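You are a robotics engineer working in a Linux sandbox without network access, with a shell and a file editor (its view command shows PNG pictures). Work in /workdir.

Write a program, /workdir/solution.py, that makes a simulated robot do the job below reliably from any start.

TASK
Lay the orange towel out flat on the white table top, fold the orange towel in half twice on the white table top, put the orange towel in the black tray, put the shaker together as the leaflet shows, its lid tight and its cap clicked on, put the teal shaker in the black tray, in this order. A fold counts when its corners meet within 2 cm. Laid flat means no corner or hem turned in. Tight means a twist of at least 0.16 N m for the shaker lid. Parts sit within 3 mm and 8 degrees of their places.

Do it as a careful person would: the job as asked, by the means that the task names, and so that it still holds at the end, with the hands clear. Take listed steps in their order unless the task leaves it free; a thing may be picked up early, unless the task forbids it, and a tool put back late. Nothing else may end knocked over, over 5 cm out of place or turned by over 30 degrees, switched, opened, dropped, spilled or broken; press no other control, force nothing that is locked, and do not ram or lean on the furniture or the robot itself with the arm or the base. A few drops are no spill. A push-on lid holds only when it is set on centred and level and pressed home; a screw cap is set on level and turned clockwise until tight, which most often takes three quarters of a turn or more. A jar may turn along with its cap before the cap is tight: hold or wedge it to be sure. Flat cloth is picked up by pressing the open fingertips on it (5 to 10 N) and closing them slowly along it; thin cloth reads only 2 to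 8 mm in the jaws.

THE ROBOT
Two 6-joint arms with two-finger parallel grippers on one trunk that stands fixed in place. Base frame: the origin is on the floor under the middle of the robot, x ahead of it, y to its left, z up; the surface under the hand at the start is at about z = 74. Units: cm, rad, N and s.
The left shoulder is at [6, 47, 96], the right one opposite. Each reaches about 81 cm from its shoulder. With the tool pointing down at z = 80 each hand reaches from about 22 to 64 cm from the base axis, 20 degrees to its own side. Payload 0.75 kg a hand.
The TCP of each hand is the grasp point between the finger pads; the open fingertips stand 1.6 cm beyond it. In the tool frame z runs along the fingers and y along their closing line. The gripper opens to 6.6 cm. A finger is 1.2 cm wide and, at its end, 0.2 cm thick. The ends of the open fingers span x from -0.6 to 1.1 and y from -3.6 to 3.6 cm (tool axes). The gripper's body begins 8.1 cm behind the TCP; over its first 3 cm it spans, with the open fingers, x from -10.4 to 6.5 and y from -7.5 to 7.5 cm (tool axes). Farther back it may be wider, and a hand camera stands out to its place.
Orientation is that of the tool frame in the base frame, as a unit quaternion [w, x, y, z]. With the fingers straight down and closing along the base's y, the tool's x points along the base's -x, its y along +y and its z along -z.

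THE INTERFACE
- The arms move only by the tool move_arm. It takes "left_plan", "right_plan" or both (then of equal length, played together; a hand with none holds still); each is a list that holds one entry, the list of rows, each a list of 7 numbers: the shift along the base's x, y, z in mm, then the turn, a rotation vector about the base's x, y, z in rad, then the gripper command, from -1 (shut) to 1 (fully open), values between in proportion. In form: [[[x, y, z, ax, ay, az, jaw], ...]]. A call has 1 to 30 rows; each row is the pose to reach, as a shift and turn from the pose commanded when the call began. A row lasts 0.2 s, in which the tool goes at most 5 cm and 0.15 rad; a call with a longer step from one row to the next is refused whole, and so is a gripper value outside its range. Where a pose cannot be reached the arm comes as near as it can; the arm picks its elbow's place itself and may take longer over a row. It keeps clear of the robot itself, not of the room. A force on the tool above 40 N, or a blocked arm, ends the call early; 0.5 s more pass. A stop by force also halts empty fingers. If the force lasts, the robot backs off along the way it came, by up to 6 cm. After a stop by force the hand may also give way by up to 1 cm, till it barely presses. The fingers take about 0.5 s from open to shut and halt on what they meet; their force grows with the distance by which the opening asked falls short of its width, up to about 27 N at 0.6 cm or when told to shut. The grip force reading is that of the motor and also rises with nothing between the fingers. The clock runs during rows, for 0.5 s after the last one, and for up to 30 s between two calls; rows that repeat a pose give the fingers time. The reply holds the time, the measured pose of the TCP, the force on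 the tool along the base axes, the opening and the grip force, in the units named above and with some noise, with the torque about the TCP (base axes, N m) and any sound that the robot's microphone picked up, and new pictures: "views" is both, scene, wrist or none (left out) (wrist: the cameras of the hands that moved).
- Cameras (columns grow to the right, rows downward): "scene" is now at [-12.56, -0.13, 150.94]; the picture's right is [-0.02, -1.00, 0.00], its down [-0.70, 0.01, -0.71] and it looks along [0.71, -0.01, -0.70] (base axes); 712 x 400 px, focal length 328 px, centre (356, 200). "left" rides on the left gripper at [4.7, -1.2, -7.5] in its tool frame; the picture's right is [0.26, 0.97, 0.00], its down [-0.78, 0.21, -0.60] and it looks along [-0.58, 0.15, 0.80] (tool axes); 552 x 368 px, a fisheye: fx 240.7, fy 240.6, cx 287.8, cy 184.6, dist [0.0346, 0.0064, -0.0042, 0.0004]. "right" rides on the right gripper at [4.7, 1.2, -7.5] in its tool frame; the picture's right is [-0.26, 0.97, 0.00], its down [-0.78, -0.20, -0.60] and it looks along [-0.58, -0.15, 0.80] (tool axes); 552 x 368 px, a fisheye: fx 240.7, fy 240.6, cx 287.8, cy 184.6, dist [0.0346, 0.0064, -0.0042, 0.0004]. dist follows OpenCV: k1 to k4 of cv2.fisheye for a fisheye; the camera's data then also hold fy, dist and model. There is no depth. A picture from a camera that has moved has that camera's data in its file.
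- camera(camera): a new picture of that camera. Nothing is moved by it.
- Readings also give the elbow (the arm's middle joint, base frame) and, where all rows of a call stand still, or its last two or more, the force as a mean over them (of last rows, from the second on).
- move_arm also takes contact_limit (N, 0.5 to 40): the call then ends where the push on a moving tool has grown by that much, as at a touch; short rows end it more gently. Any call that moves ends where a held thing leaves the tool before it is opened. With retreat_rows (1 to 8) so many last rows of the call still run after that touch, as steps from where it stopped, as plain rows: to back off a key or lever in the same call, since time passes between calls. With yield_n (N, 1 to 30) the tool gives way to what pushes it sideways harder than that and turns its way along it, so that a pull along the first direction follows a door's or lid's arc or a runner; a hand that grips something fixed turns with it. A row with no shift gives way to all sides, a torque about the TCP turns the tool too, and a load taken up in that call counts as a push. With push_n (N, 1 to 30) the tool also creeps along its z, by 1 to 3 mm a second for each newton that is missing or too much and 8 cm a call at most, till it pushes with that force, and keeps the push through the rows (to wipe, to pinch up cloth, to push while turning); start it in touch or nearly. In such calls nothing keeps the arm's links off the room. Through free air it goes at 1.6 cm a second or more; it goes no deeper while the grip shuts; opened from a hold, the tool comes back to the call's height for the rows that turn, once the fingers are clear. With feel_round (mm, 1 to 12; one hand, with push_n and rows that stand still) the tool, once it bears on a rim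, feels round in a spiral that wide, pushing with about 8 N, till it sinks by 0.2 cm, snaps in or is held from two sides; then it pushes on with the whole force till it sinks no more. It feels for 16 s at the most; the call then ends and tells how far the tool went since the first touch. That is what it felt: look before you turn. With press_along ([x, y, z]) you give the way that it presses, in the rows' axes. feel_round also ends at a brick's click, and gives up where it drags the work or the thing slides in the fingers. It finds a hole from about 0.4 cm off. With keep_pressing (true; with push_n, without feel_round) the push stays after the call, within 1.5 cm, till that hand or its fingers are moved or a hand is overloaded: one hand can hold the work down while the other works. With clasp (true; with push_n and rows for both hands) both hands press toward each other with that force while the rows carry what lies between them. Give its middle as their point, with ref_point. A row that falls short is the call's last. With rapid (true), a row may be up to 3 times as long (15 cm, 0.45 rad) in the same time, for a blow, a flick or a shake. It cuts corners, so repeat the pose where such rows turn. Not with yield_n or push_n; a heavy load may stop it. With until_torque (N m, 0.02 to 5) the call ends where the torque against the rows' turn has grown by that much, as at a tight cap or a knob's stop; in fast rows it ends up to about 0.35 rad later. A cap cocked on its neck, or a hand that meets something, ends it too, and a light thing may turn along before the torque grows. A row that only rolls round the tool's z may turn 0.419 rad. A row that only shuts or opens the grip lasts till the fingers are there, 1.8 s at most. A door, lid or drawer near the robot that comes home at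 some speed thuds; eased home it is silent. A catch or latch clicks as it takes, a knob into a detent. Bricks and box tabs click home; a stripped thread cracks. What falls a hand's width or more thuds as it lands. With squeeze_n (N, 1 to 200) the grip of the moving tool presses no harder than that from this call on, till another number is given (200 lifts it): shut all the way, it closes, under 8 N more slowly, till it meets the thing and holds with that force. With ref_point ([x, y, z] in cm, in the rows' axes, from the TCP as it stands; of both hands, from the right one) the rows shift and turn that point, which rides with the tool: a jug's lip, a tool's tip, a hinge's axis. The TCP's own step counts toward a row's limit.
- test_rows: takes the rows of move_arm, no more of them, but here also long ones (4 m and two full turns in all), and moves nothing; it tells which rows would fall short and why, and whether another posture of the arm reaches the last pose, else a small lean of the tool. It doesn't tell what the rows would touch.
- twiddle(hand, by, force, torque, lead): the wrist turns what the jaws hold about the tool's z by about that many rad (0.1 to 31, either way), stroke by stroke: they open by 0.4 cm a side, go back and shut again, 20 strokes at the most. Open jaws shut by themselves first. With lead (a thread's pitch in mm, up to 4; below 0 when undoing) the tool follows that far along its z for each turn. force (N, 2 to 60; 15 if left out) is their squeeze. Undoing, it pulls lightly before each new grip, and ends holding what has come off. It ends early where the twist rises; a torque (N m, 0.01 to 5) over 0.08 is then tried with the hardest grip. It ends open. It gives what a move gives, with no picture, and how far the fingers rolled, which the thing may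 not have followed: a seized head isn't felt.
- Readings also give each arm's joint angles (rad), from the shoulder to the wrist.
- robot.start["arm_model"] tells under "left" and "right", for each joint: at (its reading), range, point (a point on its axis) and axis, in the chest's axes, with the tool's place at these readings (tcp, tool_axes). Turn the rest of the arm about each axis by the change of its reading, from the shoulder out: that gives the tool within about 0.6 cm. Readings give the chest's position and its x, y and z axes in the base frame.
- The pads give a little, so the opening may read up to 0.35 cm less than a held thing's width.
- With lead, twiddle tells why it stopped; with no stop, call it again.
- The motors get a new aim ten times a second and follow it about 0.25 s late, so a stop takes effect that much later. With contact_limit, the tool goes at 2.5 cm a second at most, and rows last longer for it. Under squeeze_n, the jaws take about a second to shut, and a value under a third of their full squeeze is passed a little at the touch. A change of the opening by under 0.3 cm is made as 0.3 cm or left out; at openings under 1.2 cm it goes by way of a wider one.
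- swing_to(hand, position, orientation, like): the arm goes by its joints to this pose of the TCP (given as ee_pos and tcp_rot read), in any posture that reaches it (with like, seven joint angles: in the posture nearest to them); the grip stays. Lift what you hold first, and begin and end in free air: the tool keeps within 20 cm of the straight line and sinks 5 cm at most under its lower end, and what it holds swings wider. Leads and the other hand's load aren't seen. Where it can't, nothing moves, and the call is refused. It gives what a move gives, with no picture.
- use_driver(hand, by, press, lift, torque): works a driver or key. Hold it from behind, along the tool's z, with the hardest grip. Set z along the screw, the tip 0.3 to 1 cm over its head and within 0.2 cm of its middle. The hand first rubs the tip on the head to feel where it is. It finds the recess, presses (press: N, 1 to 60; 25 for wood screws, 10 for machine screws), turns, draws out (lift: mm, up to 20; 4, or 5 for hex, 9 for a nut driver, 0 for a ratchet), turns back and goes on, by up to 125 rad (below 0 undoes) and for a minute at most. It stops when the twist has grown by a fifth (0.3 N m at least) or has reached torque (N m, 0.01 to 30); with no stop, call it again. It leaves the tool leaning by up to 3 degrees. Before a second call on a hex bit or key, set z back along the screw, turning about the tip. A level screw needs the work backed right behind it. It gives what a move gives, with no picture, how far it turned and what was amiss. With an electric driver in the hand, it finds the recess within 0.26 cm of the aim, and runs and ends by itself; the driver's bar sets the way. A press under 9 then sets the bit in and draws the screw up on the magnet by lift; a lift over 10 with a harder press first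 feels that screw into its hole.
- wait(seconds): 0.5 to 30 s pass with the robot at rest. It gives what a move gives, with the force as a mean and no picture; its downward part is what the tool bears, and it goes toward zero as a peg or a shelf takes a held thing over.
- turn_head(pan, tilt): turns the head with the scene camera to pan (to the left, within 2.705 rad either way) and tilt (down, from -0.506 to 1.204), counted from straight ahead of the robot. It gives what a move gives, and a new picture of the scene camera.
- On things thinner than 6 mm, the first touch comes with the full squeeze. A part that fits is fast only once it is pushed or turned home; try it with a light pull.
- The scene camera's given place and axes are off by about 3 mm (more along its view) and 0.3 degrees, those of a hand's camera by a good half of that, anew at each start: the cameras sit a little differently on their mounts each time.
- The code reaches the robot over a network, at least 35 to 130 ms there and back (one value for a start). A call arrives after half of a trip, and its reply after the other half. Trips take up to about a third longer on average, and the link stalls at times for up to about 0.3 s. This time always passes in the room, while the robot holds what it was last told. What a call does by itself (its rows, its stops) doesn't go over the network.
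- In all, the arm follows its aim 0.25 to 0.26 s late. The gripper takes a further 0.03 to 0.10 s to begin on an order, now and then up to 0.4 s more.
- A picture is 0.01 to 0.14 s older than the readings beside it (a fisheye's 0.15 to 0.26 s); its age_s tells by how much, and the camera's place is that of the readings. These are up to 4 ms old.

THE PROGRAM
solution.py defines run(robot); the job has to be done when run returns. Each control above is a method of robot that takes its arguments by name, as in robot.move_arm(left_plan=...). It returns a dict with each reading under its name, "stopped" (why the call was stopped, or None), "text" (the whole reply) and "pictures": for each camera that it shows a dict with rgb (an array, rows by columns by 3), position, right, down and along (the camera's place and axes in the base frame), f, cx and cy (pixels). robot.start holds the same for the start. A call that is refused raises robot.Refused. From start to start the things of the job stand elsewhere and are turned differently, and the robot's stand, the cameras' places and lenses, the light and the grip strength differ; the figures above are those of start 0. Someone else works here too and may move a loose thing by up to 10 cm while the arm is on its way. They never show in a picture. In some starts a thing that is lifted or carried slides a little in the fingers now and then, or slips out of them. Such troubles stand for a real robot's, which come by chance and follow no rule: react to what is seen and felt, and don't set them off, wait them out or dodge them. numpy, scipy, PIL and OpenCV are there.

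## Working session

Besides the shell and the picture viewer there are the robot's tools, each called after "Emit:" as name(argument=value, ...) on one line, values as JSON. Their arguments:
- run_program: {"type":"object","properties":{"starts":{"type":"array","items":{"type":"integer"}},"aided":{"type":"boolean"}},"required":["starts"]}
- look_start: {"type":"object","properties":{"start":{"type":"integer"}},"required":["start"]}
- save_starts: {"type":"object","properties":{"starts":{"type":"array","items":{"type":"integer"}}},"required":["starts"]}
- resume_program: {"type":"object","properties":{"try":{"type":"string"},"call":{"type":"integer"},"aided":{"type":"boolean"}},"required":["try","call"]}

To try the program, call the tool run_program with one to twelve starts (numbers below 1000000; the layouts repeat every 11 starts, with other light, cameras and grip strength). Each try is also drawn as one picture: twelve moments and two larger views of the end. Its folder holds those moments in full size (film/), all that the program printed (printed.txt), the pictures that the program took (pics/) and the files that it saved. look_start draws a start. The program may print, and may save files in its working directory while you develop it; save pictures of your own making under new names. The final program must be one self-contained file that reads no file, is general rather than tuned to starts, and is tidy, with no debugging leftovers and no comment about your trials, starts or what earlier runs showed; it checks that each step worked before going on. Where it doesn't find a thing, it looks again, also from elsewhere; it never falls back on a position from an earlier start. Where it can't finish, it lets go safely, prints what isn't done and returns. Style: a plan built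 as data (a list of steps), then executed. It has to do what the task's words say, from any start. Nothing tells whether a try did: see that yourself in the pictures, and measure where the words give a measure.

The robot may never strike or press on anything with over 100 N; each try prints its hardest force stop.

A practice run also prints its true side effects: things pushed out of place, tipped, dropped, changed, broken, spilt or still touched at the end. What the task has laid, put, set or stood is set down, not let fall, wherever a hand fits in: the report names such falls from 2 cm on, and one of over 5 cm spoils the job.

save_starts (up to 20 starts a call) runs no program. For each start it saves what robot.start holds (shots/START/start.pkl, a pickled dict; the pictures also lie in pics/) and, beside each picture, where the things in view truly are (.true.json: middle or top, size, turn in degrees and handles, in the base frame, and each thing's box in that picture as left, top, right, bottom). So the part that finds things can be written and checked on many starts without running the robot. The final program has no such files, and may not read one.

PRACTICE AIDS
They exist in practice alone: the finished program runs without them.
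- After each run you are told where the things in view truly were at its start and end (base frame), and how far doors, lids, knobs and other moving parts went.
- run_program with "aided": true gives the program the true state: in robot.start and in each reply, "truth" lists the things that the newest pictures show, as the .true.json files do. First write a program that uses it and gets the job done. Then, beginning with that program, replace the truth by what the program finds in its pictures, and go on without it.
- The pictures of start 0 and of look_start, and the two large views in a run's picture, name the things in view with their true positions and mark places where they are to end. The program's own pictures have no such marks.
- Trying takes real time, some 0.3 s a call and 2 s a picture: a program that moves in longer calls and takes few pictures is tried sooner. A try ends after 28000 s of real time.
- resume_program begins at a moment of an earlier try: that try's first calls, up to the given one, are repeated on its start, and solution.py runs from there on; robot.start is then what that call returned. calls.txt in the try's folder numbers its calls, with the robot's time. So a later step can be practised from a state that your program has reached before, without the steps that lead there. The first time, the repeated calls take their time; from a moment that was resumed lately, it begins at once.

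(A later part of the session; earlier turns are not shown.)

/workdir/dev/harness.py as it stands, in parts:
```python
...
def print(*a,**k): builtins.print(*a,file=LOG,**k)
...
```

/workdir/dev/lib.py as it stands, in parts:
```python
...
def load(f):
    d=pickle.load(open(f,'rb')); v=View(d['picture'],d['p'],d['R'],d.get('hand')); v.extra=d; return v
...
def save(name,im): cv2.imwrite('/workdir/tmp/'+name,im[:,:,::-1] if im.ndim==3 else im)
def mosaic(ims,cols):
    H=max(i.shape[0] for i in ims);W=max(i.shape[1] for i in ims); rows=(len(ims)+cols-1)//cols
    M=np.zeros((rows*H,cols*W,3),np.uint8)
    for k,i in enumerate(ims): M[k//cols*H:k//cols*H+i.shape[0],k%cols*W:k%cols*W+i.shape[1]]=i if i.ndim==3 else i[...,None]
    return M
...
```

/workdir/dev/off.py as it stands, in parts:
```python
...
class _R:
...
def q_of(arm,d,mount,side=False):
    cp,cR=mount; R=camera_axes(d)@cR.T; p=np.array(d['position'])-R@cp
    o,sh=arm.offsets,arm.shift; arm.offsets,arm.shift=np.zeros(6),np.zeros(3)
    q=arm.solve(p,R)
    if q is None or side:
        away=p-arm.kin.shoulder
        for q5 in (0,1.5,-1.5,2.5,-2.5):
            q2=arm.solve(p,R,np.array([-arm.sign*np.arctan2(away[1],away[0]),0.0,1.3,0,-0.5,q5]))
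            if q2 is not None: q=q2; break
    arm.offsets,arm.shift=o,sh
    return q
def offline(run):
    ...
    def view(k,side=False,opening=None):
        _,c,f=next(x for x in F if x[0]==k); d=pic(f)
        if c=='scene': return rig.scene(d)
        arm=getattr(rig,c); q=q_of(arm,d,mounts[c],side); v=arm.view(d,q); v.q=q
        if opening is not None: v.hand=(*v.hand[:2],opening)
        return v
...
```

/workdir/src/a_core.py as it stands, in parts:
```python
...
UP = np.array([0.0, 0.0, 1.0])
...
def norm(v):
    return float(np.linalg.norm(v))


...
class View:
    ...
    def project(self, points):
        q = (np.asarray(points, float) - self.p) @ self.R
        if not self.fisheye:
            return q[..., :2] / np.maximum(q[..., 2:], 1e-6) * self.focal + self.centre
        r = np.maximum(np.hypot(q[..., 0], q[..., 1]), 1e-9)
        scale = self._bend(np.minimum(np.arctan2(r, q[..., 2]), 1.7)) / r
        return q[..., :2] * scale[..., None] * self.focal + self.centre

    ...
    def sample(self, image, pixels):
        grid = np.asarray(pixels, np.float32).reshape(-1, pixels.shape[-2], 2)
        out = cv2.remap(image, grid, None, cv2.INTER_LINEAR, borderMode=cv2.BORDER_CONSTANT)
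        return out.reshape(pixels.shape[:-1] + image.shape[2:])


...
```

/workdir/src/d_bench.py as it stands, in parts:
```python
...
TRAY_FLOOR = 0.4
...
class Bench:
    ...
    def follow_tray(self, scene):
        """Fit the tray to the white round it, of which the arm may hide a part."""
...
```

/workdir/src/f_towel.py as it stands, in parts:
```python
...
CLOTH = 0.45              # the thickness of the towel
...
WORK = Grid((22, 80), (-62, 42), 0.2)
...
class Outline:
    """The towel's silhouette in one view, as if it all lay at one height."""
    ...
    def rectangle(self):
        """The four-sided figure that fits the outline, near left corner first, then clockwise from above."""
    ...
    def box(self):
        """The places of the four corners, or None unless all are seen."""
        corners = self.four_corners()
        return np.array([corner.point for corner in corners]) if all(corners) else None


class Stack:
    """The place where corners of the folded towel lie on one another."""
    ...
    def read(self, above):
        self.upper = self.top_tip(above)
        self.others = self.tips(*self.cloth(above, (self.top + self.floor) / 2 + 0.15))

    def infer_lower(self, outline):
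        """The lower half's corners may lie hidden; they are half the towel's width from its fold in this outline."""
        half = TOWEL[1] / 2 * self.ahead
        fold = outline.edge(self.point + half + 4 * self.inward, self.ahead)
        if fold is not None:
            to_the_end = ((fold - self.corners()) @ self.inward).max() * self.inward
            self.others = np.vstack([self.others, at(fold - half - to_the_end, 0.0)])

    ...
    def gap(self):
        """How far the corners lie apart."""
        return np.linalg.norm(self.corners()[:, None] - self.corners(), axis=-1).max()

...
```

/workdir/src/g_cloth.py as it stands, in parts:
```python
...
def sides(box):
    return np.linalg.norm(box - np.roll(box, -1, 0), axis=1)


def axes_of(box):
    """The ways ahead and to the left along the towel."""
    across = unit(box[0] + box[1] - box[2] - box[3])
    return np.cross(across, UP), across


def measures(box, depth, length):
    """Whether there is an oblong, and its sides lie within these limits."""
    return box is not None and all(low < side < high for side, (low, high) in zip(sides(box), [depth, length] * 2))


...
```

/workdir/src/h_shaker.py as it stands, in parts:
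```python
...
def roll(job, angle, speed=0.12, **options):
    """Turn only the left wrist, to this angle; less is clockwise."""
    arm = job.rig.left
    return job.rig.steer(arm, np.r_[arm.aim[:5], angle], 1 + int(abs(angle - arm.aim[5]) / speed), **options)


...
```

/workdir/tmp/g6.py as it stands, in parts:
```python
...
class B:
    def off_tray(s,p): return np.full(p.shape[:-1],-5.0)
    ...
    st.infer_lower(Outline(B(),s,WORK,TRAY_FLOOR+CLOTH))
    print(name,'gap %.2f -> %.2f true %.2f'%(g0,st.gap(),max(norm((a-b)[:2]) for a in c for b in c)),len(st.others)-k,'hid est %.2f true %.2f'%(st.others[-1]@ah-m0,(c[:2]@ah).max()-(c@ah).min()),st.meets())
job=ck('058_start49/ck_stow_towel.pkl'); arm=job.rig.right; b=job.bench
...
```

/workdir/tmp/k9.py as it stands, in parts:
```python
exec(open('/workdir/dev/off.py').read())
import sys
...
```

View /workdir/tmp/k2.png

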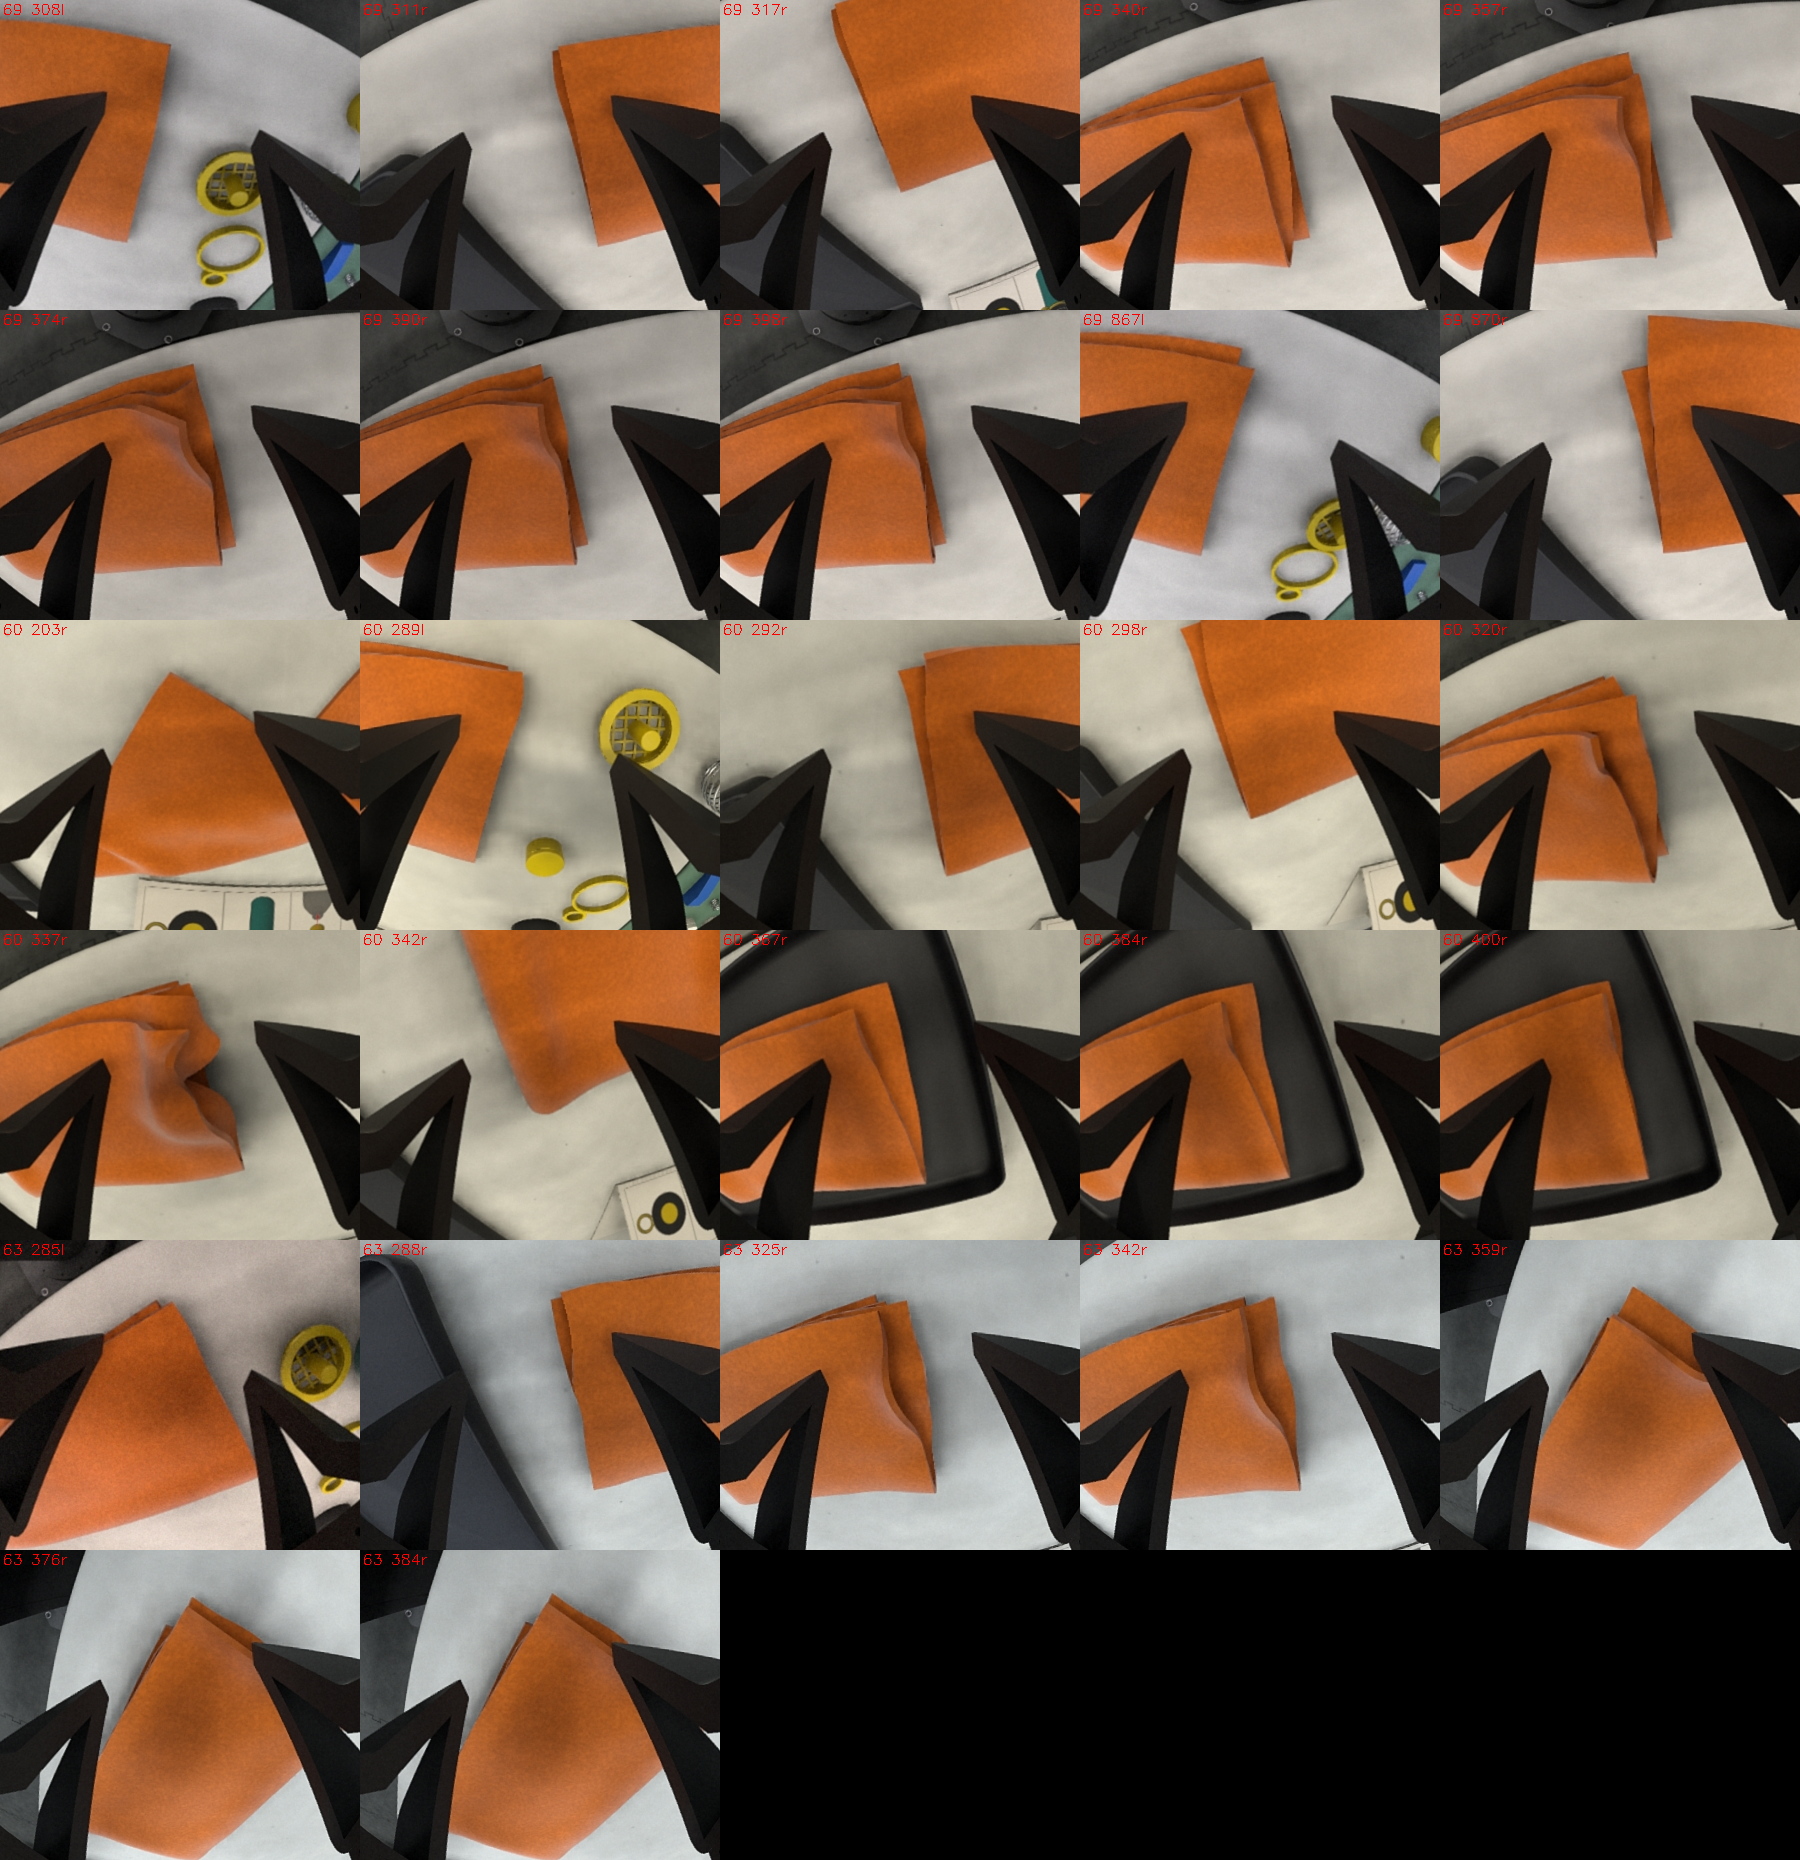

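```bash
cd /workdir; cat > tmp/k10.py <<'EOF'
exec(open('/workdir/dev/off.py').read())
import sys
ims=[]
run=sys.argv[1]
for s in map(int,sys.argv[2:]):
    job=offline('%s_start%d'%(run,s)); F=job.F; b=job.bench
    for i,(k,c,f) in enumerate(F):
        if k<100 or c=='scene': continue
        d=json.load(open(f[:-4]+'.json'))
        if not(d['along'][2]<-0.8 and 86<d['position'][2]<91.5): continue
        j=max(j for j in range(i) if F[j][1]=='scene')
        if k-F[j][0]>7: continue
        sv=job.view(F[j][0]); o=Outline(b,sv,WORK,3.5*CLOTH); box=o.rectangle()
        if box is None: continue
        v=job.view(k); lean=np.degrees(np.arccos(-v.hand[1][2,2]))
        if 550<o.area<720 and measures(box,(13,17),(41,48)):
            o=Outline(b,sv,WORK,2*CLOTH); box=o.rectangle(); ahead,across=axes_of(box); arm=getattr(job.rig,c)
            st=Stack(box[0] if c=='left' else box[3],ahead,-arm.sign*across,2); tag='strip'
        elif 270<o.area<450:
            b.follow_tray(sv); stowed=b.off_tray(box.mean(0))<0
            if stowed: box=np.roll(box,1,0)
            ahead,across=axes_of(box); st=Stack(box[0],ahead,-across,4,TRAY_FLOOR*stowed); tag='tray' if stowed else 'table'
        else: continue
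        if norm((v.p-st.point)[:2])>3: continue
        try: st.read(v)
        except Trouble as t: print(s,k,t); continue
        if tag=='tray': st.infer_lower(Outline(b,sv,WORK,TRAY_FLOOR+CLOTH))
        rel=(st.others-st.upper)@np.array([st.ahead,st.inward]).T
        print(s,k,tag,'sides',sides(box),'gap %.2f'%st.gap(),'others(ahead,inward)',np.round(rel,1).tolist())
        if tag!='strip':
            im=v.sample(v.rgb,v.project(st.spots+(st.top-0.7)*UP)).copy(); cv2.putText(im,'%d %d %.1f'%(s,k,st.gap()),(2,14),0,.5,(255,0,0),1); ims.append(im)
save('k2.png',mosaic(ims,8))
EOF
python3 tmp/k10.py 059 59 60 61 62 63 64 65 66 67 68 69
```

```text
59 845 strip sides [14.22 44.42 13.91 43.48] gap 0.75 others(ahead,inward) [[-0.4, 0.3], [0.2, -0.2]]
59 848 strip sides [14.22 44.42 13.91 43.48] gap 1.25 others(ahead,inward) [[-0.3, 0.1], [0.7, -0.6]]
59 864 strip sides [14.08 43.33 14.62 43.66] gap 1.16 others(ahead,inward) [[-0.1, -0.1], [0.9, -0.6]]
59 887 table sides [15.33 21.28 14.97 22.88] gap 2.07 others(ahead,inward) [[-0.8, -1.3], [-0.4, -1.6], [0.2, -2.0]]
59 903 table sides [15.48 21.41 15.58 21.57] gap 0.76 others(ahead,inward) [[-0.2, -0.1], [-0.2, -0.1], [0.5, -0.4]]
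59 933 tray sides [15.74 24.22 16.05 25.51] gap 2.09 others(ahead,inward) [[0.1, -1.5], [0.7, -1.9], [0.5, -1.9]]
59 949 tray sides [15.56 23.86 15.95 24.44] gap 0.44 others(ahead,inward) [[-0.2, -0.3], [0.3, -0.3]]
60 289 strip sides [14.14 44.59 14.33 44.83] gap 1.09 others(ahead,inward) [[-0.3, 1.0], [-0.2, 0.2]]
60 292 strip sides [14.14 44.59 14.33 44.83] gap 1.55 others(ahead,inward) [[-0.3, 0.3], [0.3, -1.1]]
60 298 strip sides [14.13 44.59 14.33 44.81] gap 1.60 others(ahead,inward) [[-0.4, 0.2], [0.4, -1.1], [0.5, -1.2]]
60 320 table sides [15.7  21.77 14.02 22.51] gap 3.15 others(ahead,inward) [[-2.3, -2.0], [-0.9, -3.0]]
60 337 table sides [14.41 21.3  14.43 20.74] gap 0.92 others(ahead,inward) [[-0.6, 0.7], [-0.4, 0.1]]
60 367 tray sides [16.4  22.54 17.02 26.31] gap 2.23 others(ahead,inward) [[-0.8, -2.1], [0.2, -2.1]]
60 384 tray sides [16.29 22.58 16.92 25.93] gap 1.86 others(ahead,inward) [[-0.5, -1.8], [0.3, -1.8]]
60 400 tray sides [16.39 22.77 16.64 25.37] gap 0.82 others(ahead,inward) [[-0.5, -0.5], [0.3, -0.5]]
61 329 strip sides [14.42 44.34 14.04 44.85] gap 0.22 others(ahead,inward) [[-0.2, -0.1]]
61 332 strip sides [14.42 44.34 14.04 44.85] gap 1.07 others(ahead,inward) [[-0.2, -1.0]]
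61 338 strip sides [14.42 44.33 14.04 44.9 ] gap 1.03 others(ahead,inward) [[-0.3, -1.0]]
61 360 table sides [14.82 21.58 14.29 22.49] gap 1.92 others(ahead,inward) [[-1.1, -0.8], [-0.8, -1.2], [-0.2, -1.9]]
61 376 table sides [14.33 21.01 15.01 21.7 ] gap 1.28 others(ahead,inward) [[-0.5, 1.0], [-0.0, -0.2]]
61 406 tray sides [16.36 24.67 16.25 24.47] gap 0.82 others(ahead,inward) [[0.1, -0.8], [0.2, -0.8]]
62 283 strip sides [14.15 44.07 14.04 44.08] gap 0.96 others(ahead,inward) [[-0.7, 0.6], [-0.1, 0.0]]
62 286 strip sides [14.15 44.07 14.04 44.08] gap 0.96 others(ahead,inward) [[-0.2, 0.0], [0.4, -0.7]]
62 302 strip sides [14.36 43.32 14.2  44.1 ] gap 1.03 others(ahead,inward) [[-0.2, -0.1], [0.6, -0.8]]
62 324 table sides [15.54 21.56 13.6  22.77] gap 3.09 others(ahead,inward) [[-2.3, -1.9], [-1.7, -2.4], [-1.4, -2.7]]
62 341 table sides [15.3  21.27 14.07 21.54] gap 1.69 others(ahead,inward) [[-1.6, 0.3], [-0.9, -0.5]]
62 371 tray sides [15.93 23.64 16.21 24.67] gap 1.44 others(ahead,inward) [[-0.3, -1.4], [0.2, -1.4]]
63 285 strip sides [14.5  44.24 14.38 44.63] gap 0.85 others(ahead,inward) [[-0.5, 0.6], [-0.1, -0.0]]
63 288 strip sides [14.5  44.24 14.38 44.63] gap 0.60 others(ahead,inward) [[-0.0, -0.0], [0.3, -0.5]]
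63 325 table sides [14.75 21.48 14.86 22.96] gap 1.70 others(ahead,inward) [[-0.6, 0.0], [0.0, -1.5]]
63 342 table sides [14.44 21.6  15.01 22.58] gap 1.80 others(ahead,inward) [[-0.4, -0.3], [-0.1, -1.8]]
63 359 table sides [14.3  21.65 15.02 23.06] gap 1.86 others(ahead,inward) [[0.1, -1.8]]
63 376 table sides [14.33 21.68 15.41 21.85] gap 2.04 others(ahead,inward) [[-0.4, 1.5], [0.0, -0.5]]
63 384 table sides [14.36 21.73 15.41 21.82] gap 2.10 others(ahead,inward) [[-0.4, 1.5], [0.0, -0.5]]
63 567 strip sides [14.16 44.53 14.44 45.54] gap 1.25 others(ahead,inward) [[-0.6, 1.1], [-0.0, 0.1]]
63 570 strip sides [14.16 44.53 14.44 45.54] gap 1.66 others(ahead,inward) [[-0.2, 0.3], [0.6, -1.2]]
63 597 table sides [14.35 21.61 15.28 22.83] gap 2.03 others(ahead,inward) [[-0.2, -1.3], [0.3, -2.0]]
63 613 table sides [14.34 21.62 15.62 21.76] gap 0.87 others(ahead,inward) [[-0.3, -0.1], [0.2, -0.8]]
63 643 tray sides [16.21 22.74 16.04 24.33] gap 1.37 others(ahead,inward) [[0.1, -0.9], [0.4, -1.2], [0.5, -1.2], [0.4, -1.2]]
64 316 strip sides [13.98 44.32 14.46 45.  ] gap 0.25 others(ahead,inward) [[-0.2, 0.2]]
64 319 strip sides [13.98 44.32 14.46 45.  ] gap 1.41 others(ahead,inward) [[-0.2, -1.4]]
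64 325 strip sides [13.97 44.35 14.47 44.99] gap 1.35 others(ahead,inward) [[-0.1, -1.3]]
64 347 table sides [15.12 21.85 13.79 22.6 ] gap 2.38 others(ahead,inward) [[-1.3, -1.7], [-0.6, -2.2], [-0.6, -2.3]]
64 364 table sides [14.22 21.58 13.96 21.95] gap 1.10 others(ahead,inward) [[-0.4, -0.6], [0.1, -1.1]]
64 394 tray sides [16.42 23.14 15.81 24.46] gap 2.26 others(ahead,inward) [[0.2, -2.1], [0.7, -2.1]]
64 410 tray sides [16.02 23.51 15.88 23.02] gap 0.51 others(ahead,inward) [[-0.3, -0.4], [0.2, -0.4]]
65 302 strip sides [14.12 44.38 14.32 44.47] gap 0.07 others(ahead,inward) [[0.1, -0.0]]
65 305 strip sides [14.12 44.38 14.32 44.47] gap 0.75 others(ahead,inward) [[0.4, -0.6]]
65 311 strip sides [14.13 44.36 14.32 44.47] gap 1.33 others(ahead,inward) [[-0.1, 0.4], [0.5, -0.6], [0.6, -0.7]]
65 333 table sides [14.5  21.57 15.94 22.11] gap 2.67 others(ahead,inward) [[-1.3, -2.3]]
65 350 table sides [14.8  21.58 15.9  21.4 ] gap 1.43 others(ahead,inward) [[-0.7, -1.2]]
65 380 tray sides [15.38 23.29 15.45 24.82] gap 2.03 others(ahead,inward) [[-0.1, -2.0], [0.3, -2.0]]
65 396 tray sides [15.01 23.88 15.52 23.29] gap 0.49 others(ahead,inward) [[-0.4, -0.2], [-0.1, -0.2]]
66 331 strip sides [14.15 44.64 14.67 43.64] gap 0.46 others(ahead,inward) [[-0.3, 0.2], [-0.0, -0.2]]
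66 334 strip sides [14.15 44.64 14.67 43.64] gap 0.99 others(ahead,inward) [[-0.1, 0.2], [0.5, -0.5]]
66 340 strip sides [14.15 44.65 14.67 43.65] gap 1.00 others(ahead,inward) [[-0.2, 0.1], [0.6, -0.5]]
66 362 table sides [15.64 21.2  15.03 22.54] gap 2.06 others(ahead,inward) [[-1.5, -1.0], [0.2, -2.0]]
66 378 table sides [15.45 21.6  14.99 22.16] gap 2.37 others(ahead,inward) [[-1.1, -0.3], [-0.4, -0.5], [0.5, -1.9], [0.5, -2.0]]
66 394 table sides [15.04 21.53 15.12 22.52] gap 2.65 others(ahead,inward) [[-0.7, -0.4], [0.5, -1.2], [1.0, -2.2], [1.1, -2.3]]
66 410 table sides [14.66 21.64 15.58 21.51] gap 2.65 others(ahead,inward) [[-1.0, 1.7], [-0.1, 0.9], [0.1, -0.1], [0.5, -0.4]]
66 418 table sides [14.6  21.64 15.61 21.57] gap 2.65 others(ahead,inward) [[-1.0, 1.7], [0.1, -0.2], [0.5, -0.4]]
66 599 strip sides [14.19 44.6  14.68 45.28] gap 1.70 others(ahead,inward) [[-1.1, 1.3], [-0.1, 0.1]]
66 602 strip sides [14.19 44.6  14.68 45.28] gap 1.63 others(ahead,inward) [[-0.1, 0.1], [0.5, -1.3]]
66 608 strip sides [14.17 44.61 14.79 45.27] gap 1.63 others(ahead,inward) [[-0.1, 0.0], [0.6, -1.4]]
66 630 table sides [14.93 21.75 15.09 23.09] gap 2.85 others(ahead,inward) [[-0.9, -1.9], [0.0, -2.8]]
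66 646 table sides [15.18 21.74 15.38 21.67] gap 1.49 others(ahead,inward) [[-0.8, 0.3], [0.2, -0.7]]
66 676 tray sides [16.1  24.33 16.05 25.33] gap 1.82 others(ahead,inward) [[-0.1, -1.1], [0.6, -1.7], [0.2, -1.7]]
66 692 tray sides [16.23 24.42 16.06 24.3 ] gap 1.71 others(ahead,inward) [[0.2, -0.8], [0.9, -1.4], [0.6, -1.4]]
66 708 tray sides [15.88 24.49 15.88 24.03] gap 1.19 others(ahead,inward) [[-0.2, -0.3], [0.5, -0.9], [0.6, -1.0], [0.2, -1.0]]
67 290 strip sides [14.55 44.63 14.26 44.67] gap 1.10 others(ahead,inward) [[-0.9, 0.5], [-0.1, 0.1]]
67 293 strip sides [14.55 44.63 14.26 44.67] gap 2.31 others(ahead,inward) [[-0.3, 0.3], [-0.0, -2.0]]
67 591 strip sides [14.02 44.53 14.36 44.71] gap 0.20 others(ahead,inward) [[-0.2, -0.0]]
67 594 strip sides [14.02 44.53 14.36 44.71] gap 1.01 others(ahead,inward) [[-0.3, -0.9]]
67 600 strip sides [13.99 44.52 14.36 44.7 ] gap 1.03 others(ahead,inward) [[-0.2, -1.0]]
67 622 table sides [14.88 20.93 15.8  22.54] gap 1.53 others(ahead,inward) [[-0.3, -1.5]]
67 652 tray sides [15.87 23.51 15.58 24.78] gap 1.91 others(ahead,inward) [[-0.2, -1.9], [0.0, -1.9]]
67 668 tray sides [15.85 23.7  15.87 24.12] gap 1.08 others(ahead,inward) [[-0.2, -1.0], [-0.0, -1.0]]
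68 288 strip sides [13.96 44.41 14.34 43.82] gap 0.11 others(ahead,inward) [[-0.1, 0.1]]
68 291 strip sides [13.96 44.41 14.34 43.82] gap 1.25 others(ahead,inward) [[-1.1, -0.5]]
68 307 strip sides [14.14 43.42 14.46 43.65] gap 1.03 others(ahead,inward) [[-0.8, -0.6]]
68 328 table sides [14.33 20.9  15.03 22.29] gap 1.46 others(ahead,inward) [[-0.3, -0.2], [0.2, -1.4]]
68 345 table sides [14.32 21.26 15.08 21.97] gap 0.93 others(ahead,inward) [[0.0, 0.1], [0.3, -0.8]]
68 375 tray sides [16.48 23.48 16.36 25.06] gap 1.72 others(ahead,inward) [[0.2, -0.8], [0.5, -1.5], [0.7, -1.6]]
68 391 tray sides [16.33 23.48 16.38 24.35] gap 1.43 others(ahead,inward) [[-0.2, 0.0], [0.5, -1.2], [0.4, -1.2]]
69 308 strip sides [14.14 44.5  14.23 45.05] gap 0.10 others(ahead,inward) [[-0.1, 0.0]]
69 311 strip sides [14.14 44.5  14.23 45.05] gap 0.54 others(ahead,inward) [[-0.1, 0.2], [0.2, -0.3]]
69 317 strip sides [14.16 44.51 14.22 45.04] gap 0.46 others(ahead,inward) [[-0.2, 0.1], [0.2, -0.3]]
69 340 table sides [15.81 22.09 14.34 22.54] gap 2.55 others(ahead,inward) [[-1.9, -1.7]]
69 357 table sides [15.3  21.8  14.62 22.08] gap 2.22 others(ahead,inward) [[-1.8, -1.3], [-0.6, -1.6]]
69 374 table sides [15.23 21.67 14.65 21.81] gap 1.77 others(ahead,inward) [[-1.3, -1.1]]
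69 390 table sides [15.2  21.5  14.52 21.88] gap 1.90 others(ahead,inward) [[-1.7, -0.7], [-0.9, -1.2]]
69 398 table sides [15.19 21.5  14.56 21.88] gap 1.88 others(ahead,inward) [[-1.7, -0.7], [-0.9, -1.1], [-0.9, -1.2]]
69 867 strip sides [14.65 44.66 14.46 44.76] gap 1.28 others(ahead,inward) [[-1.0, 0.8], [-0.1, -0.1]]
69 870 strip sides [14.65 44.66 14.46 44.76] gap 3.13 others(ahead,inward) [[-0.3, 0.3], [2.1, -1.6]]
```

View /workdir/tmp/k2.png

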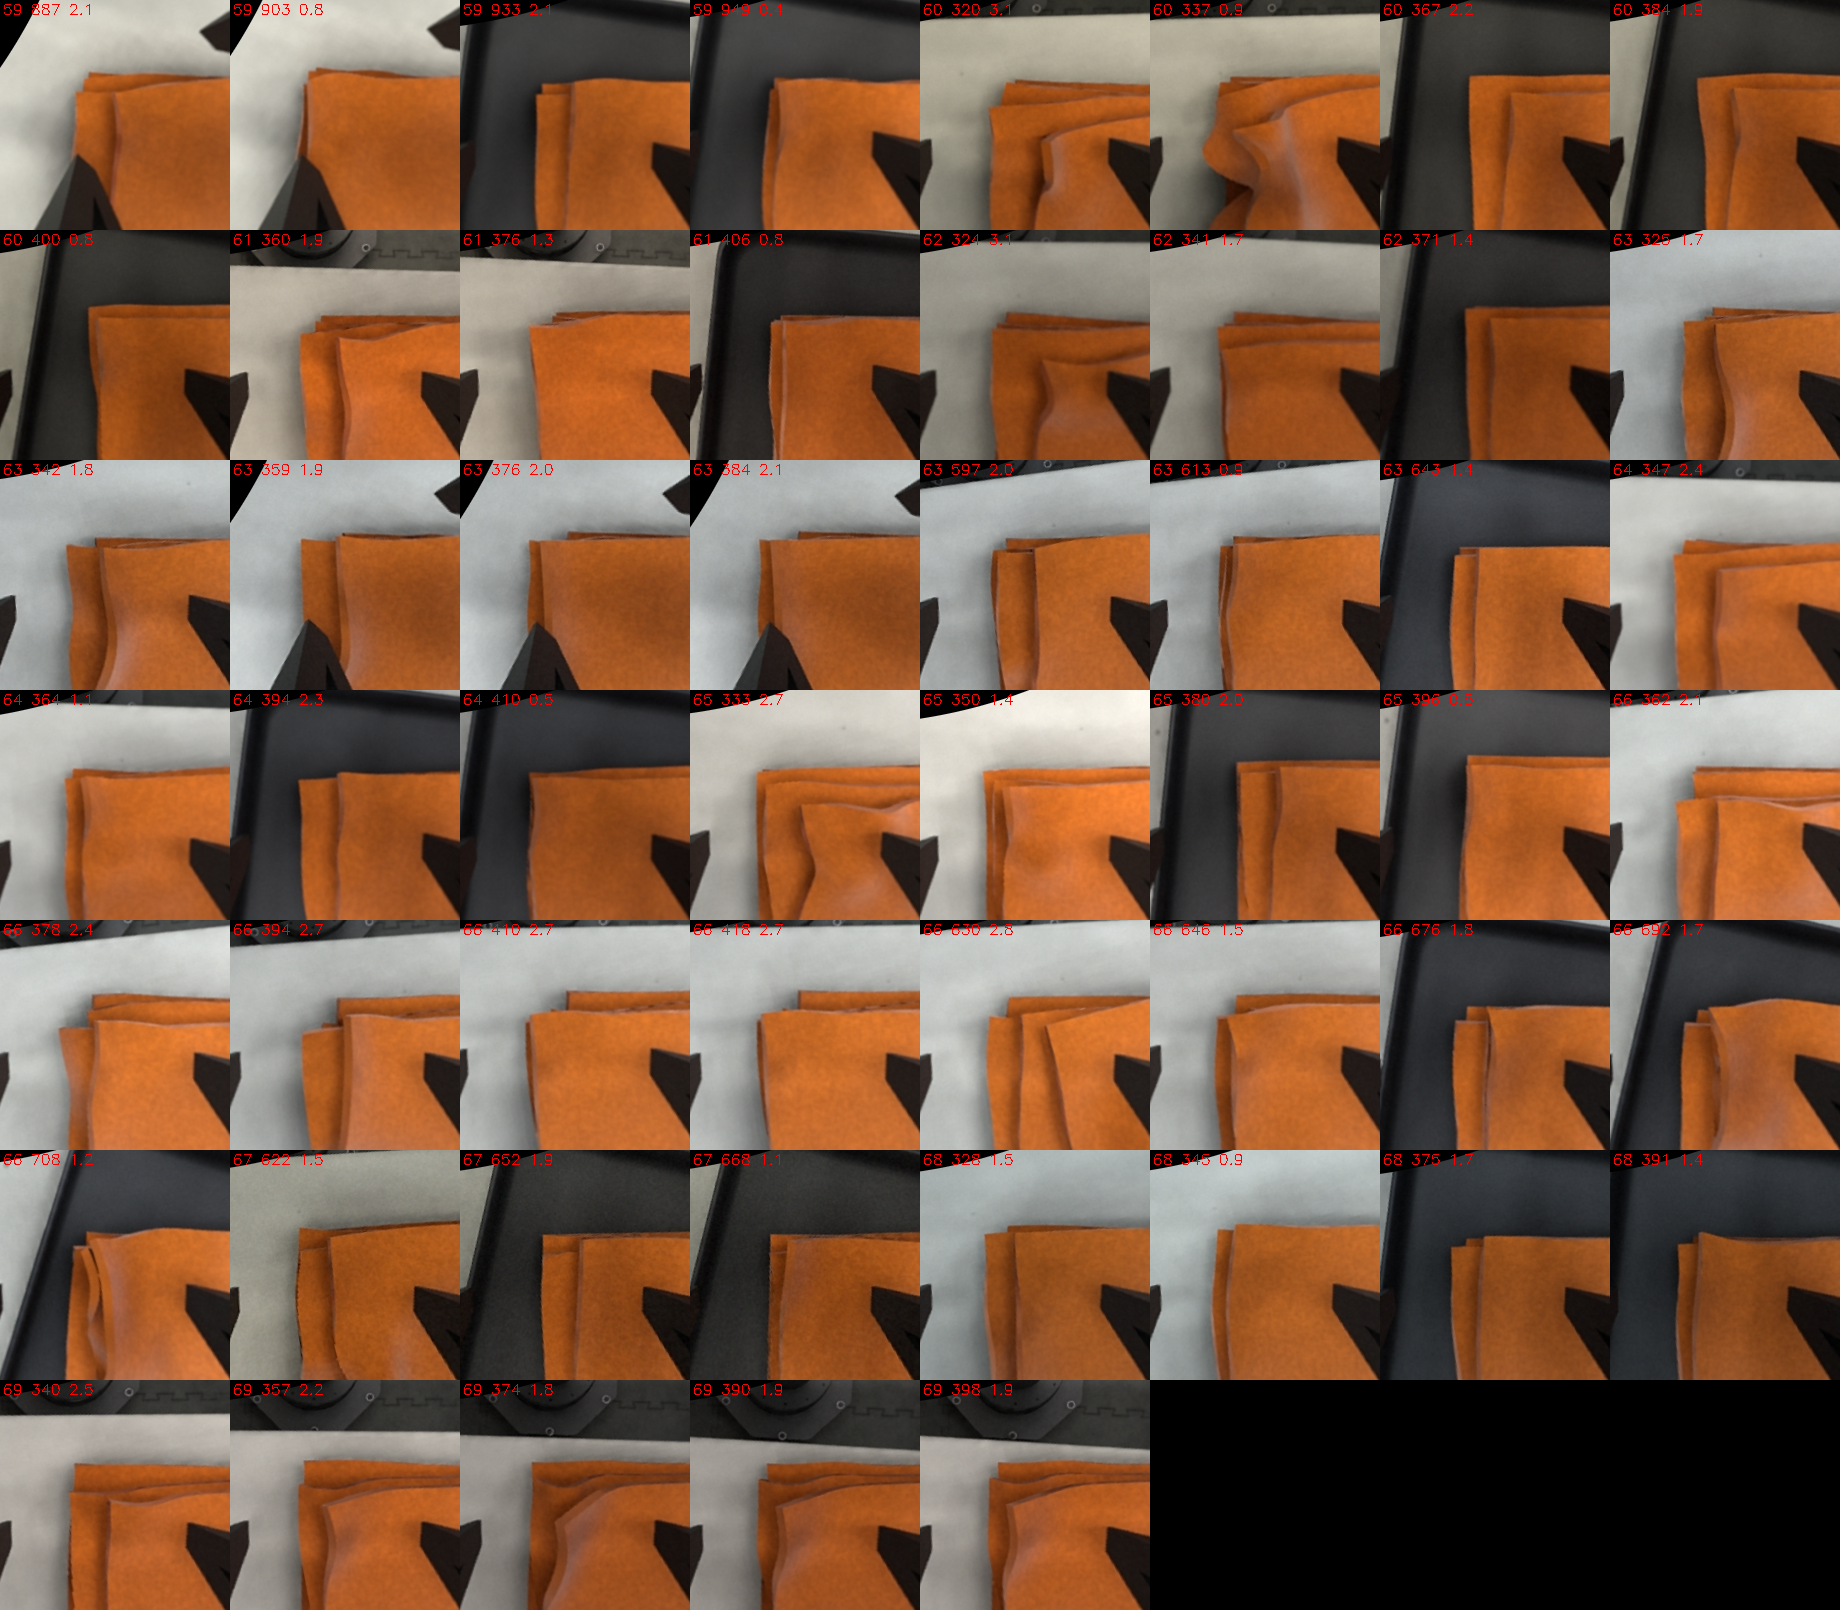

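```bash
cd /workdir; cat dev/tugx.py; ls runs | sed 's/_start.*//' | sort -u | tail -8 | tr '\n' ' '; for f in runs/05[78]_start*/printed.txt; do echo "== $f"; grep -i -E "tug|top" $f | cut -c1-210 | head -8; done | head -120
```

```text
def rel(job,stack):
    t=job.rig.robot.truth['orange towel']; c=np.array(t['own_corners'])
    if stack.layers==2: c=c[np.argsort(np.linalg.norm((c-stack.point)[:,:2],axis=1))[:2]]; return c[np.argsort(c[:,2])]
    return c[job.order]
def own(stack,P): return ((np.atleast_2d(P)-stack.point)@np.array([stack.ahead,-stack.inward]).T).round(1).tolist()
def aside(job,arm,stack,above):
    rig=job.rig; _scene(rig); t=rig.robot.truth['orange towel']; c=rel(job,stack)
    tag='st%d'%stack.layers; info=dict(truth=t,corners=c,stack=(stack.point,stack.ahead,stack.inward,stack.layers,stack.floor-TABLE))
    keep(job.lastview,tag+'_a',**info)
    print('STACK',stack.layers,'floor %.1f'%(stack.floor-TABLE),arm.side[0],'c%d'%rig.robot.n,'gap %.2f true %.2f'%(stack.gap(),max(norm((a-b)[:2]) for a in c for b in c)),'upper',own(stack,stack.upper),'others',own(stack,stack.others) if len(stack.others) else [],'TRUE',own(stack,c),'z',(c[:,2]-stack.floor).round(1).tolist())
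JOB=[None]
_read=Stack.read
def read(s,v): JOB[0].lastview=v; _read(s,v)
Stack.read=read
_inspect=inspect
def inspect(job,stack,arms):
    JOB[0]=job; r=_inspect(job,stack,arms); arm=min(arms,key=lambda a:norm(a.p-stack.point)); aside(job,arm,stack,arm.pose()); return r
_tug=tug
def tug(job,s): print('TUG short %.1f'%s.shortfall()); job.tugged=True; _tug(job,s)
def corners_now(job): _scene(job.rig); return np.array(job.rig.robot.truth['orange towel']['own_corners'])
_fl=fold_lengthwise
def fold_lengthwise(job):
    job.bench.park(); c=corners_now(job); left=np.argsort(-c[:,1]); l,r=left[:2],left[2:]; job.tugged=False
    job.order=[l[np.argmin(c[l,0])],l[np.argmax(c[l,0])],r[np.argmax(c[r,0])],r[np.argmin(c[r,0])]]; _fl(job)
PLAN[3]=PLAN[3]._replace(do=fold_lengthwise)
def timed(step,limit):
    late=lambda job: job.rig.reply.get('time',0)>limit
    def do(job):
        job.skip=late(job)
        if not job.skip: step.do(job)
    return step._replace(do=do,check=lambda job: job.skip or step.check(job))
def whole(job,limit):
    L=[logged(s) for s in PLAN]
    for i,more in ((2,0),(3,100),(4,200),(5,300)): L[i]=timed(L[i],limit+more)
    print('LEFT',[s.name for s in execute(job,L)]); attempt(job,clear_hands)

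class Late(Exception): pass
_call2=Rig.call
LIMIT=[1e9]
def call2(s,name,**k):
    if s.reply.get('time',0)>LIMIT[0]: raise Late()
    return _call2(s,name,**k)
Rig.call=call2
_stroke=stroke
def stroke(job):
    r=_stroke(job); print('STROKE twist %.3f screwed %.2f'%(r,job.screwed)); return r
_sight=sight_held
def sight_held(job,adopt=True):
    r=_sight(job,adopt); print('   in hand',job.held[0].name,job.held[1],'tipped %.1f'%r[2]); return r
_set=set_on
def set_on(job,R):
    n=job.held[0].name; _set(job,R); T(job,'seat',n)
_li=look_inside
def look_inside(job):
    r=_li(job); print('   floor %.3f'%r); return r
_att=attempt
def attempt(job,*actions):
    try: return [a(job) for a in actions][-1]
    except Trouble as t: print('trouble:',t)
    except (LookupError,ValueError,cv2.error): print(traceback.format_exc())
def whole(job,first=0,last=99):
    try: steps(job,first,last)
    except Late: print('LATE'); builtins.print('LATE'); LIMIT[0]=1e9; return
    attempt(job,clear_hands)
052 053 054 055 056 057 058 059 == runs/057_start39/printed.txt
== runs/058_start46/printed.txt
== runs/058_start47/printed.txt
== runs/058_start48/printed.txt
== runs/058_start49/printed.txt
== runs/058_start50/printed.txt
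== runs/058_start51/printed.txt
== runs/058_start52/printed.txt
== runs/058_start53/printed.txt
== runs/058_start54/printed.txt
== runs/058_start55/printed.txt
== runs/058_start56/printed.txt
== runs/058_start57/printed.txt
```

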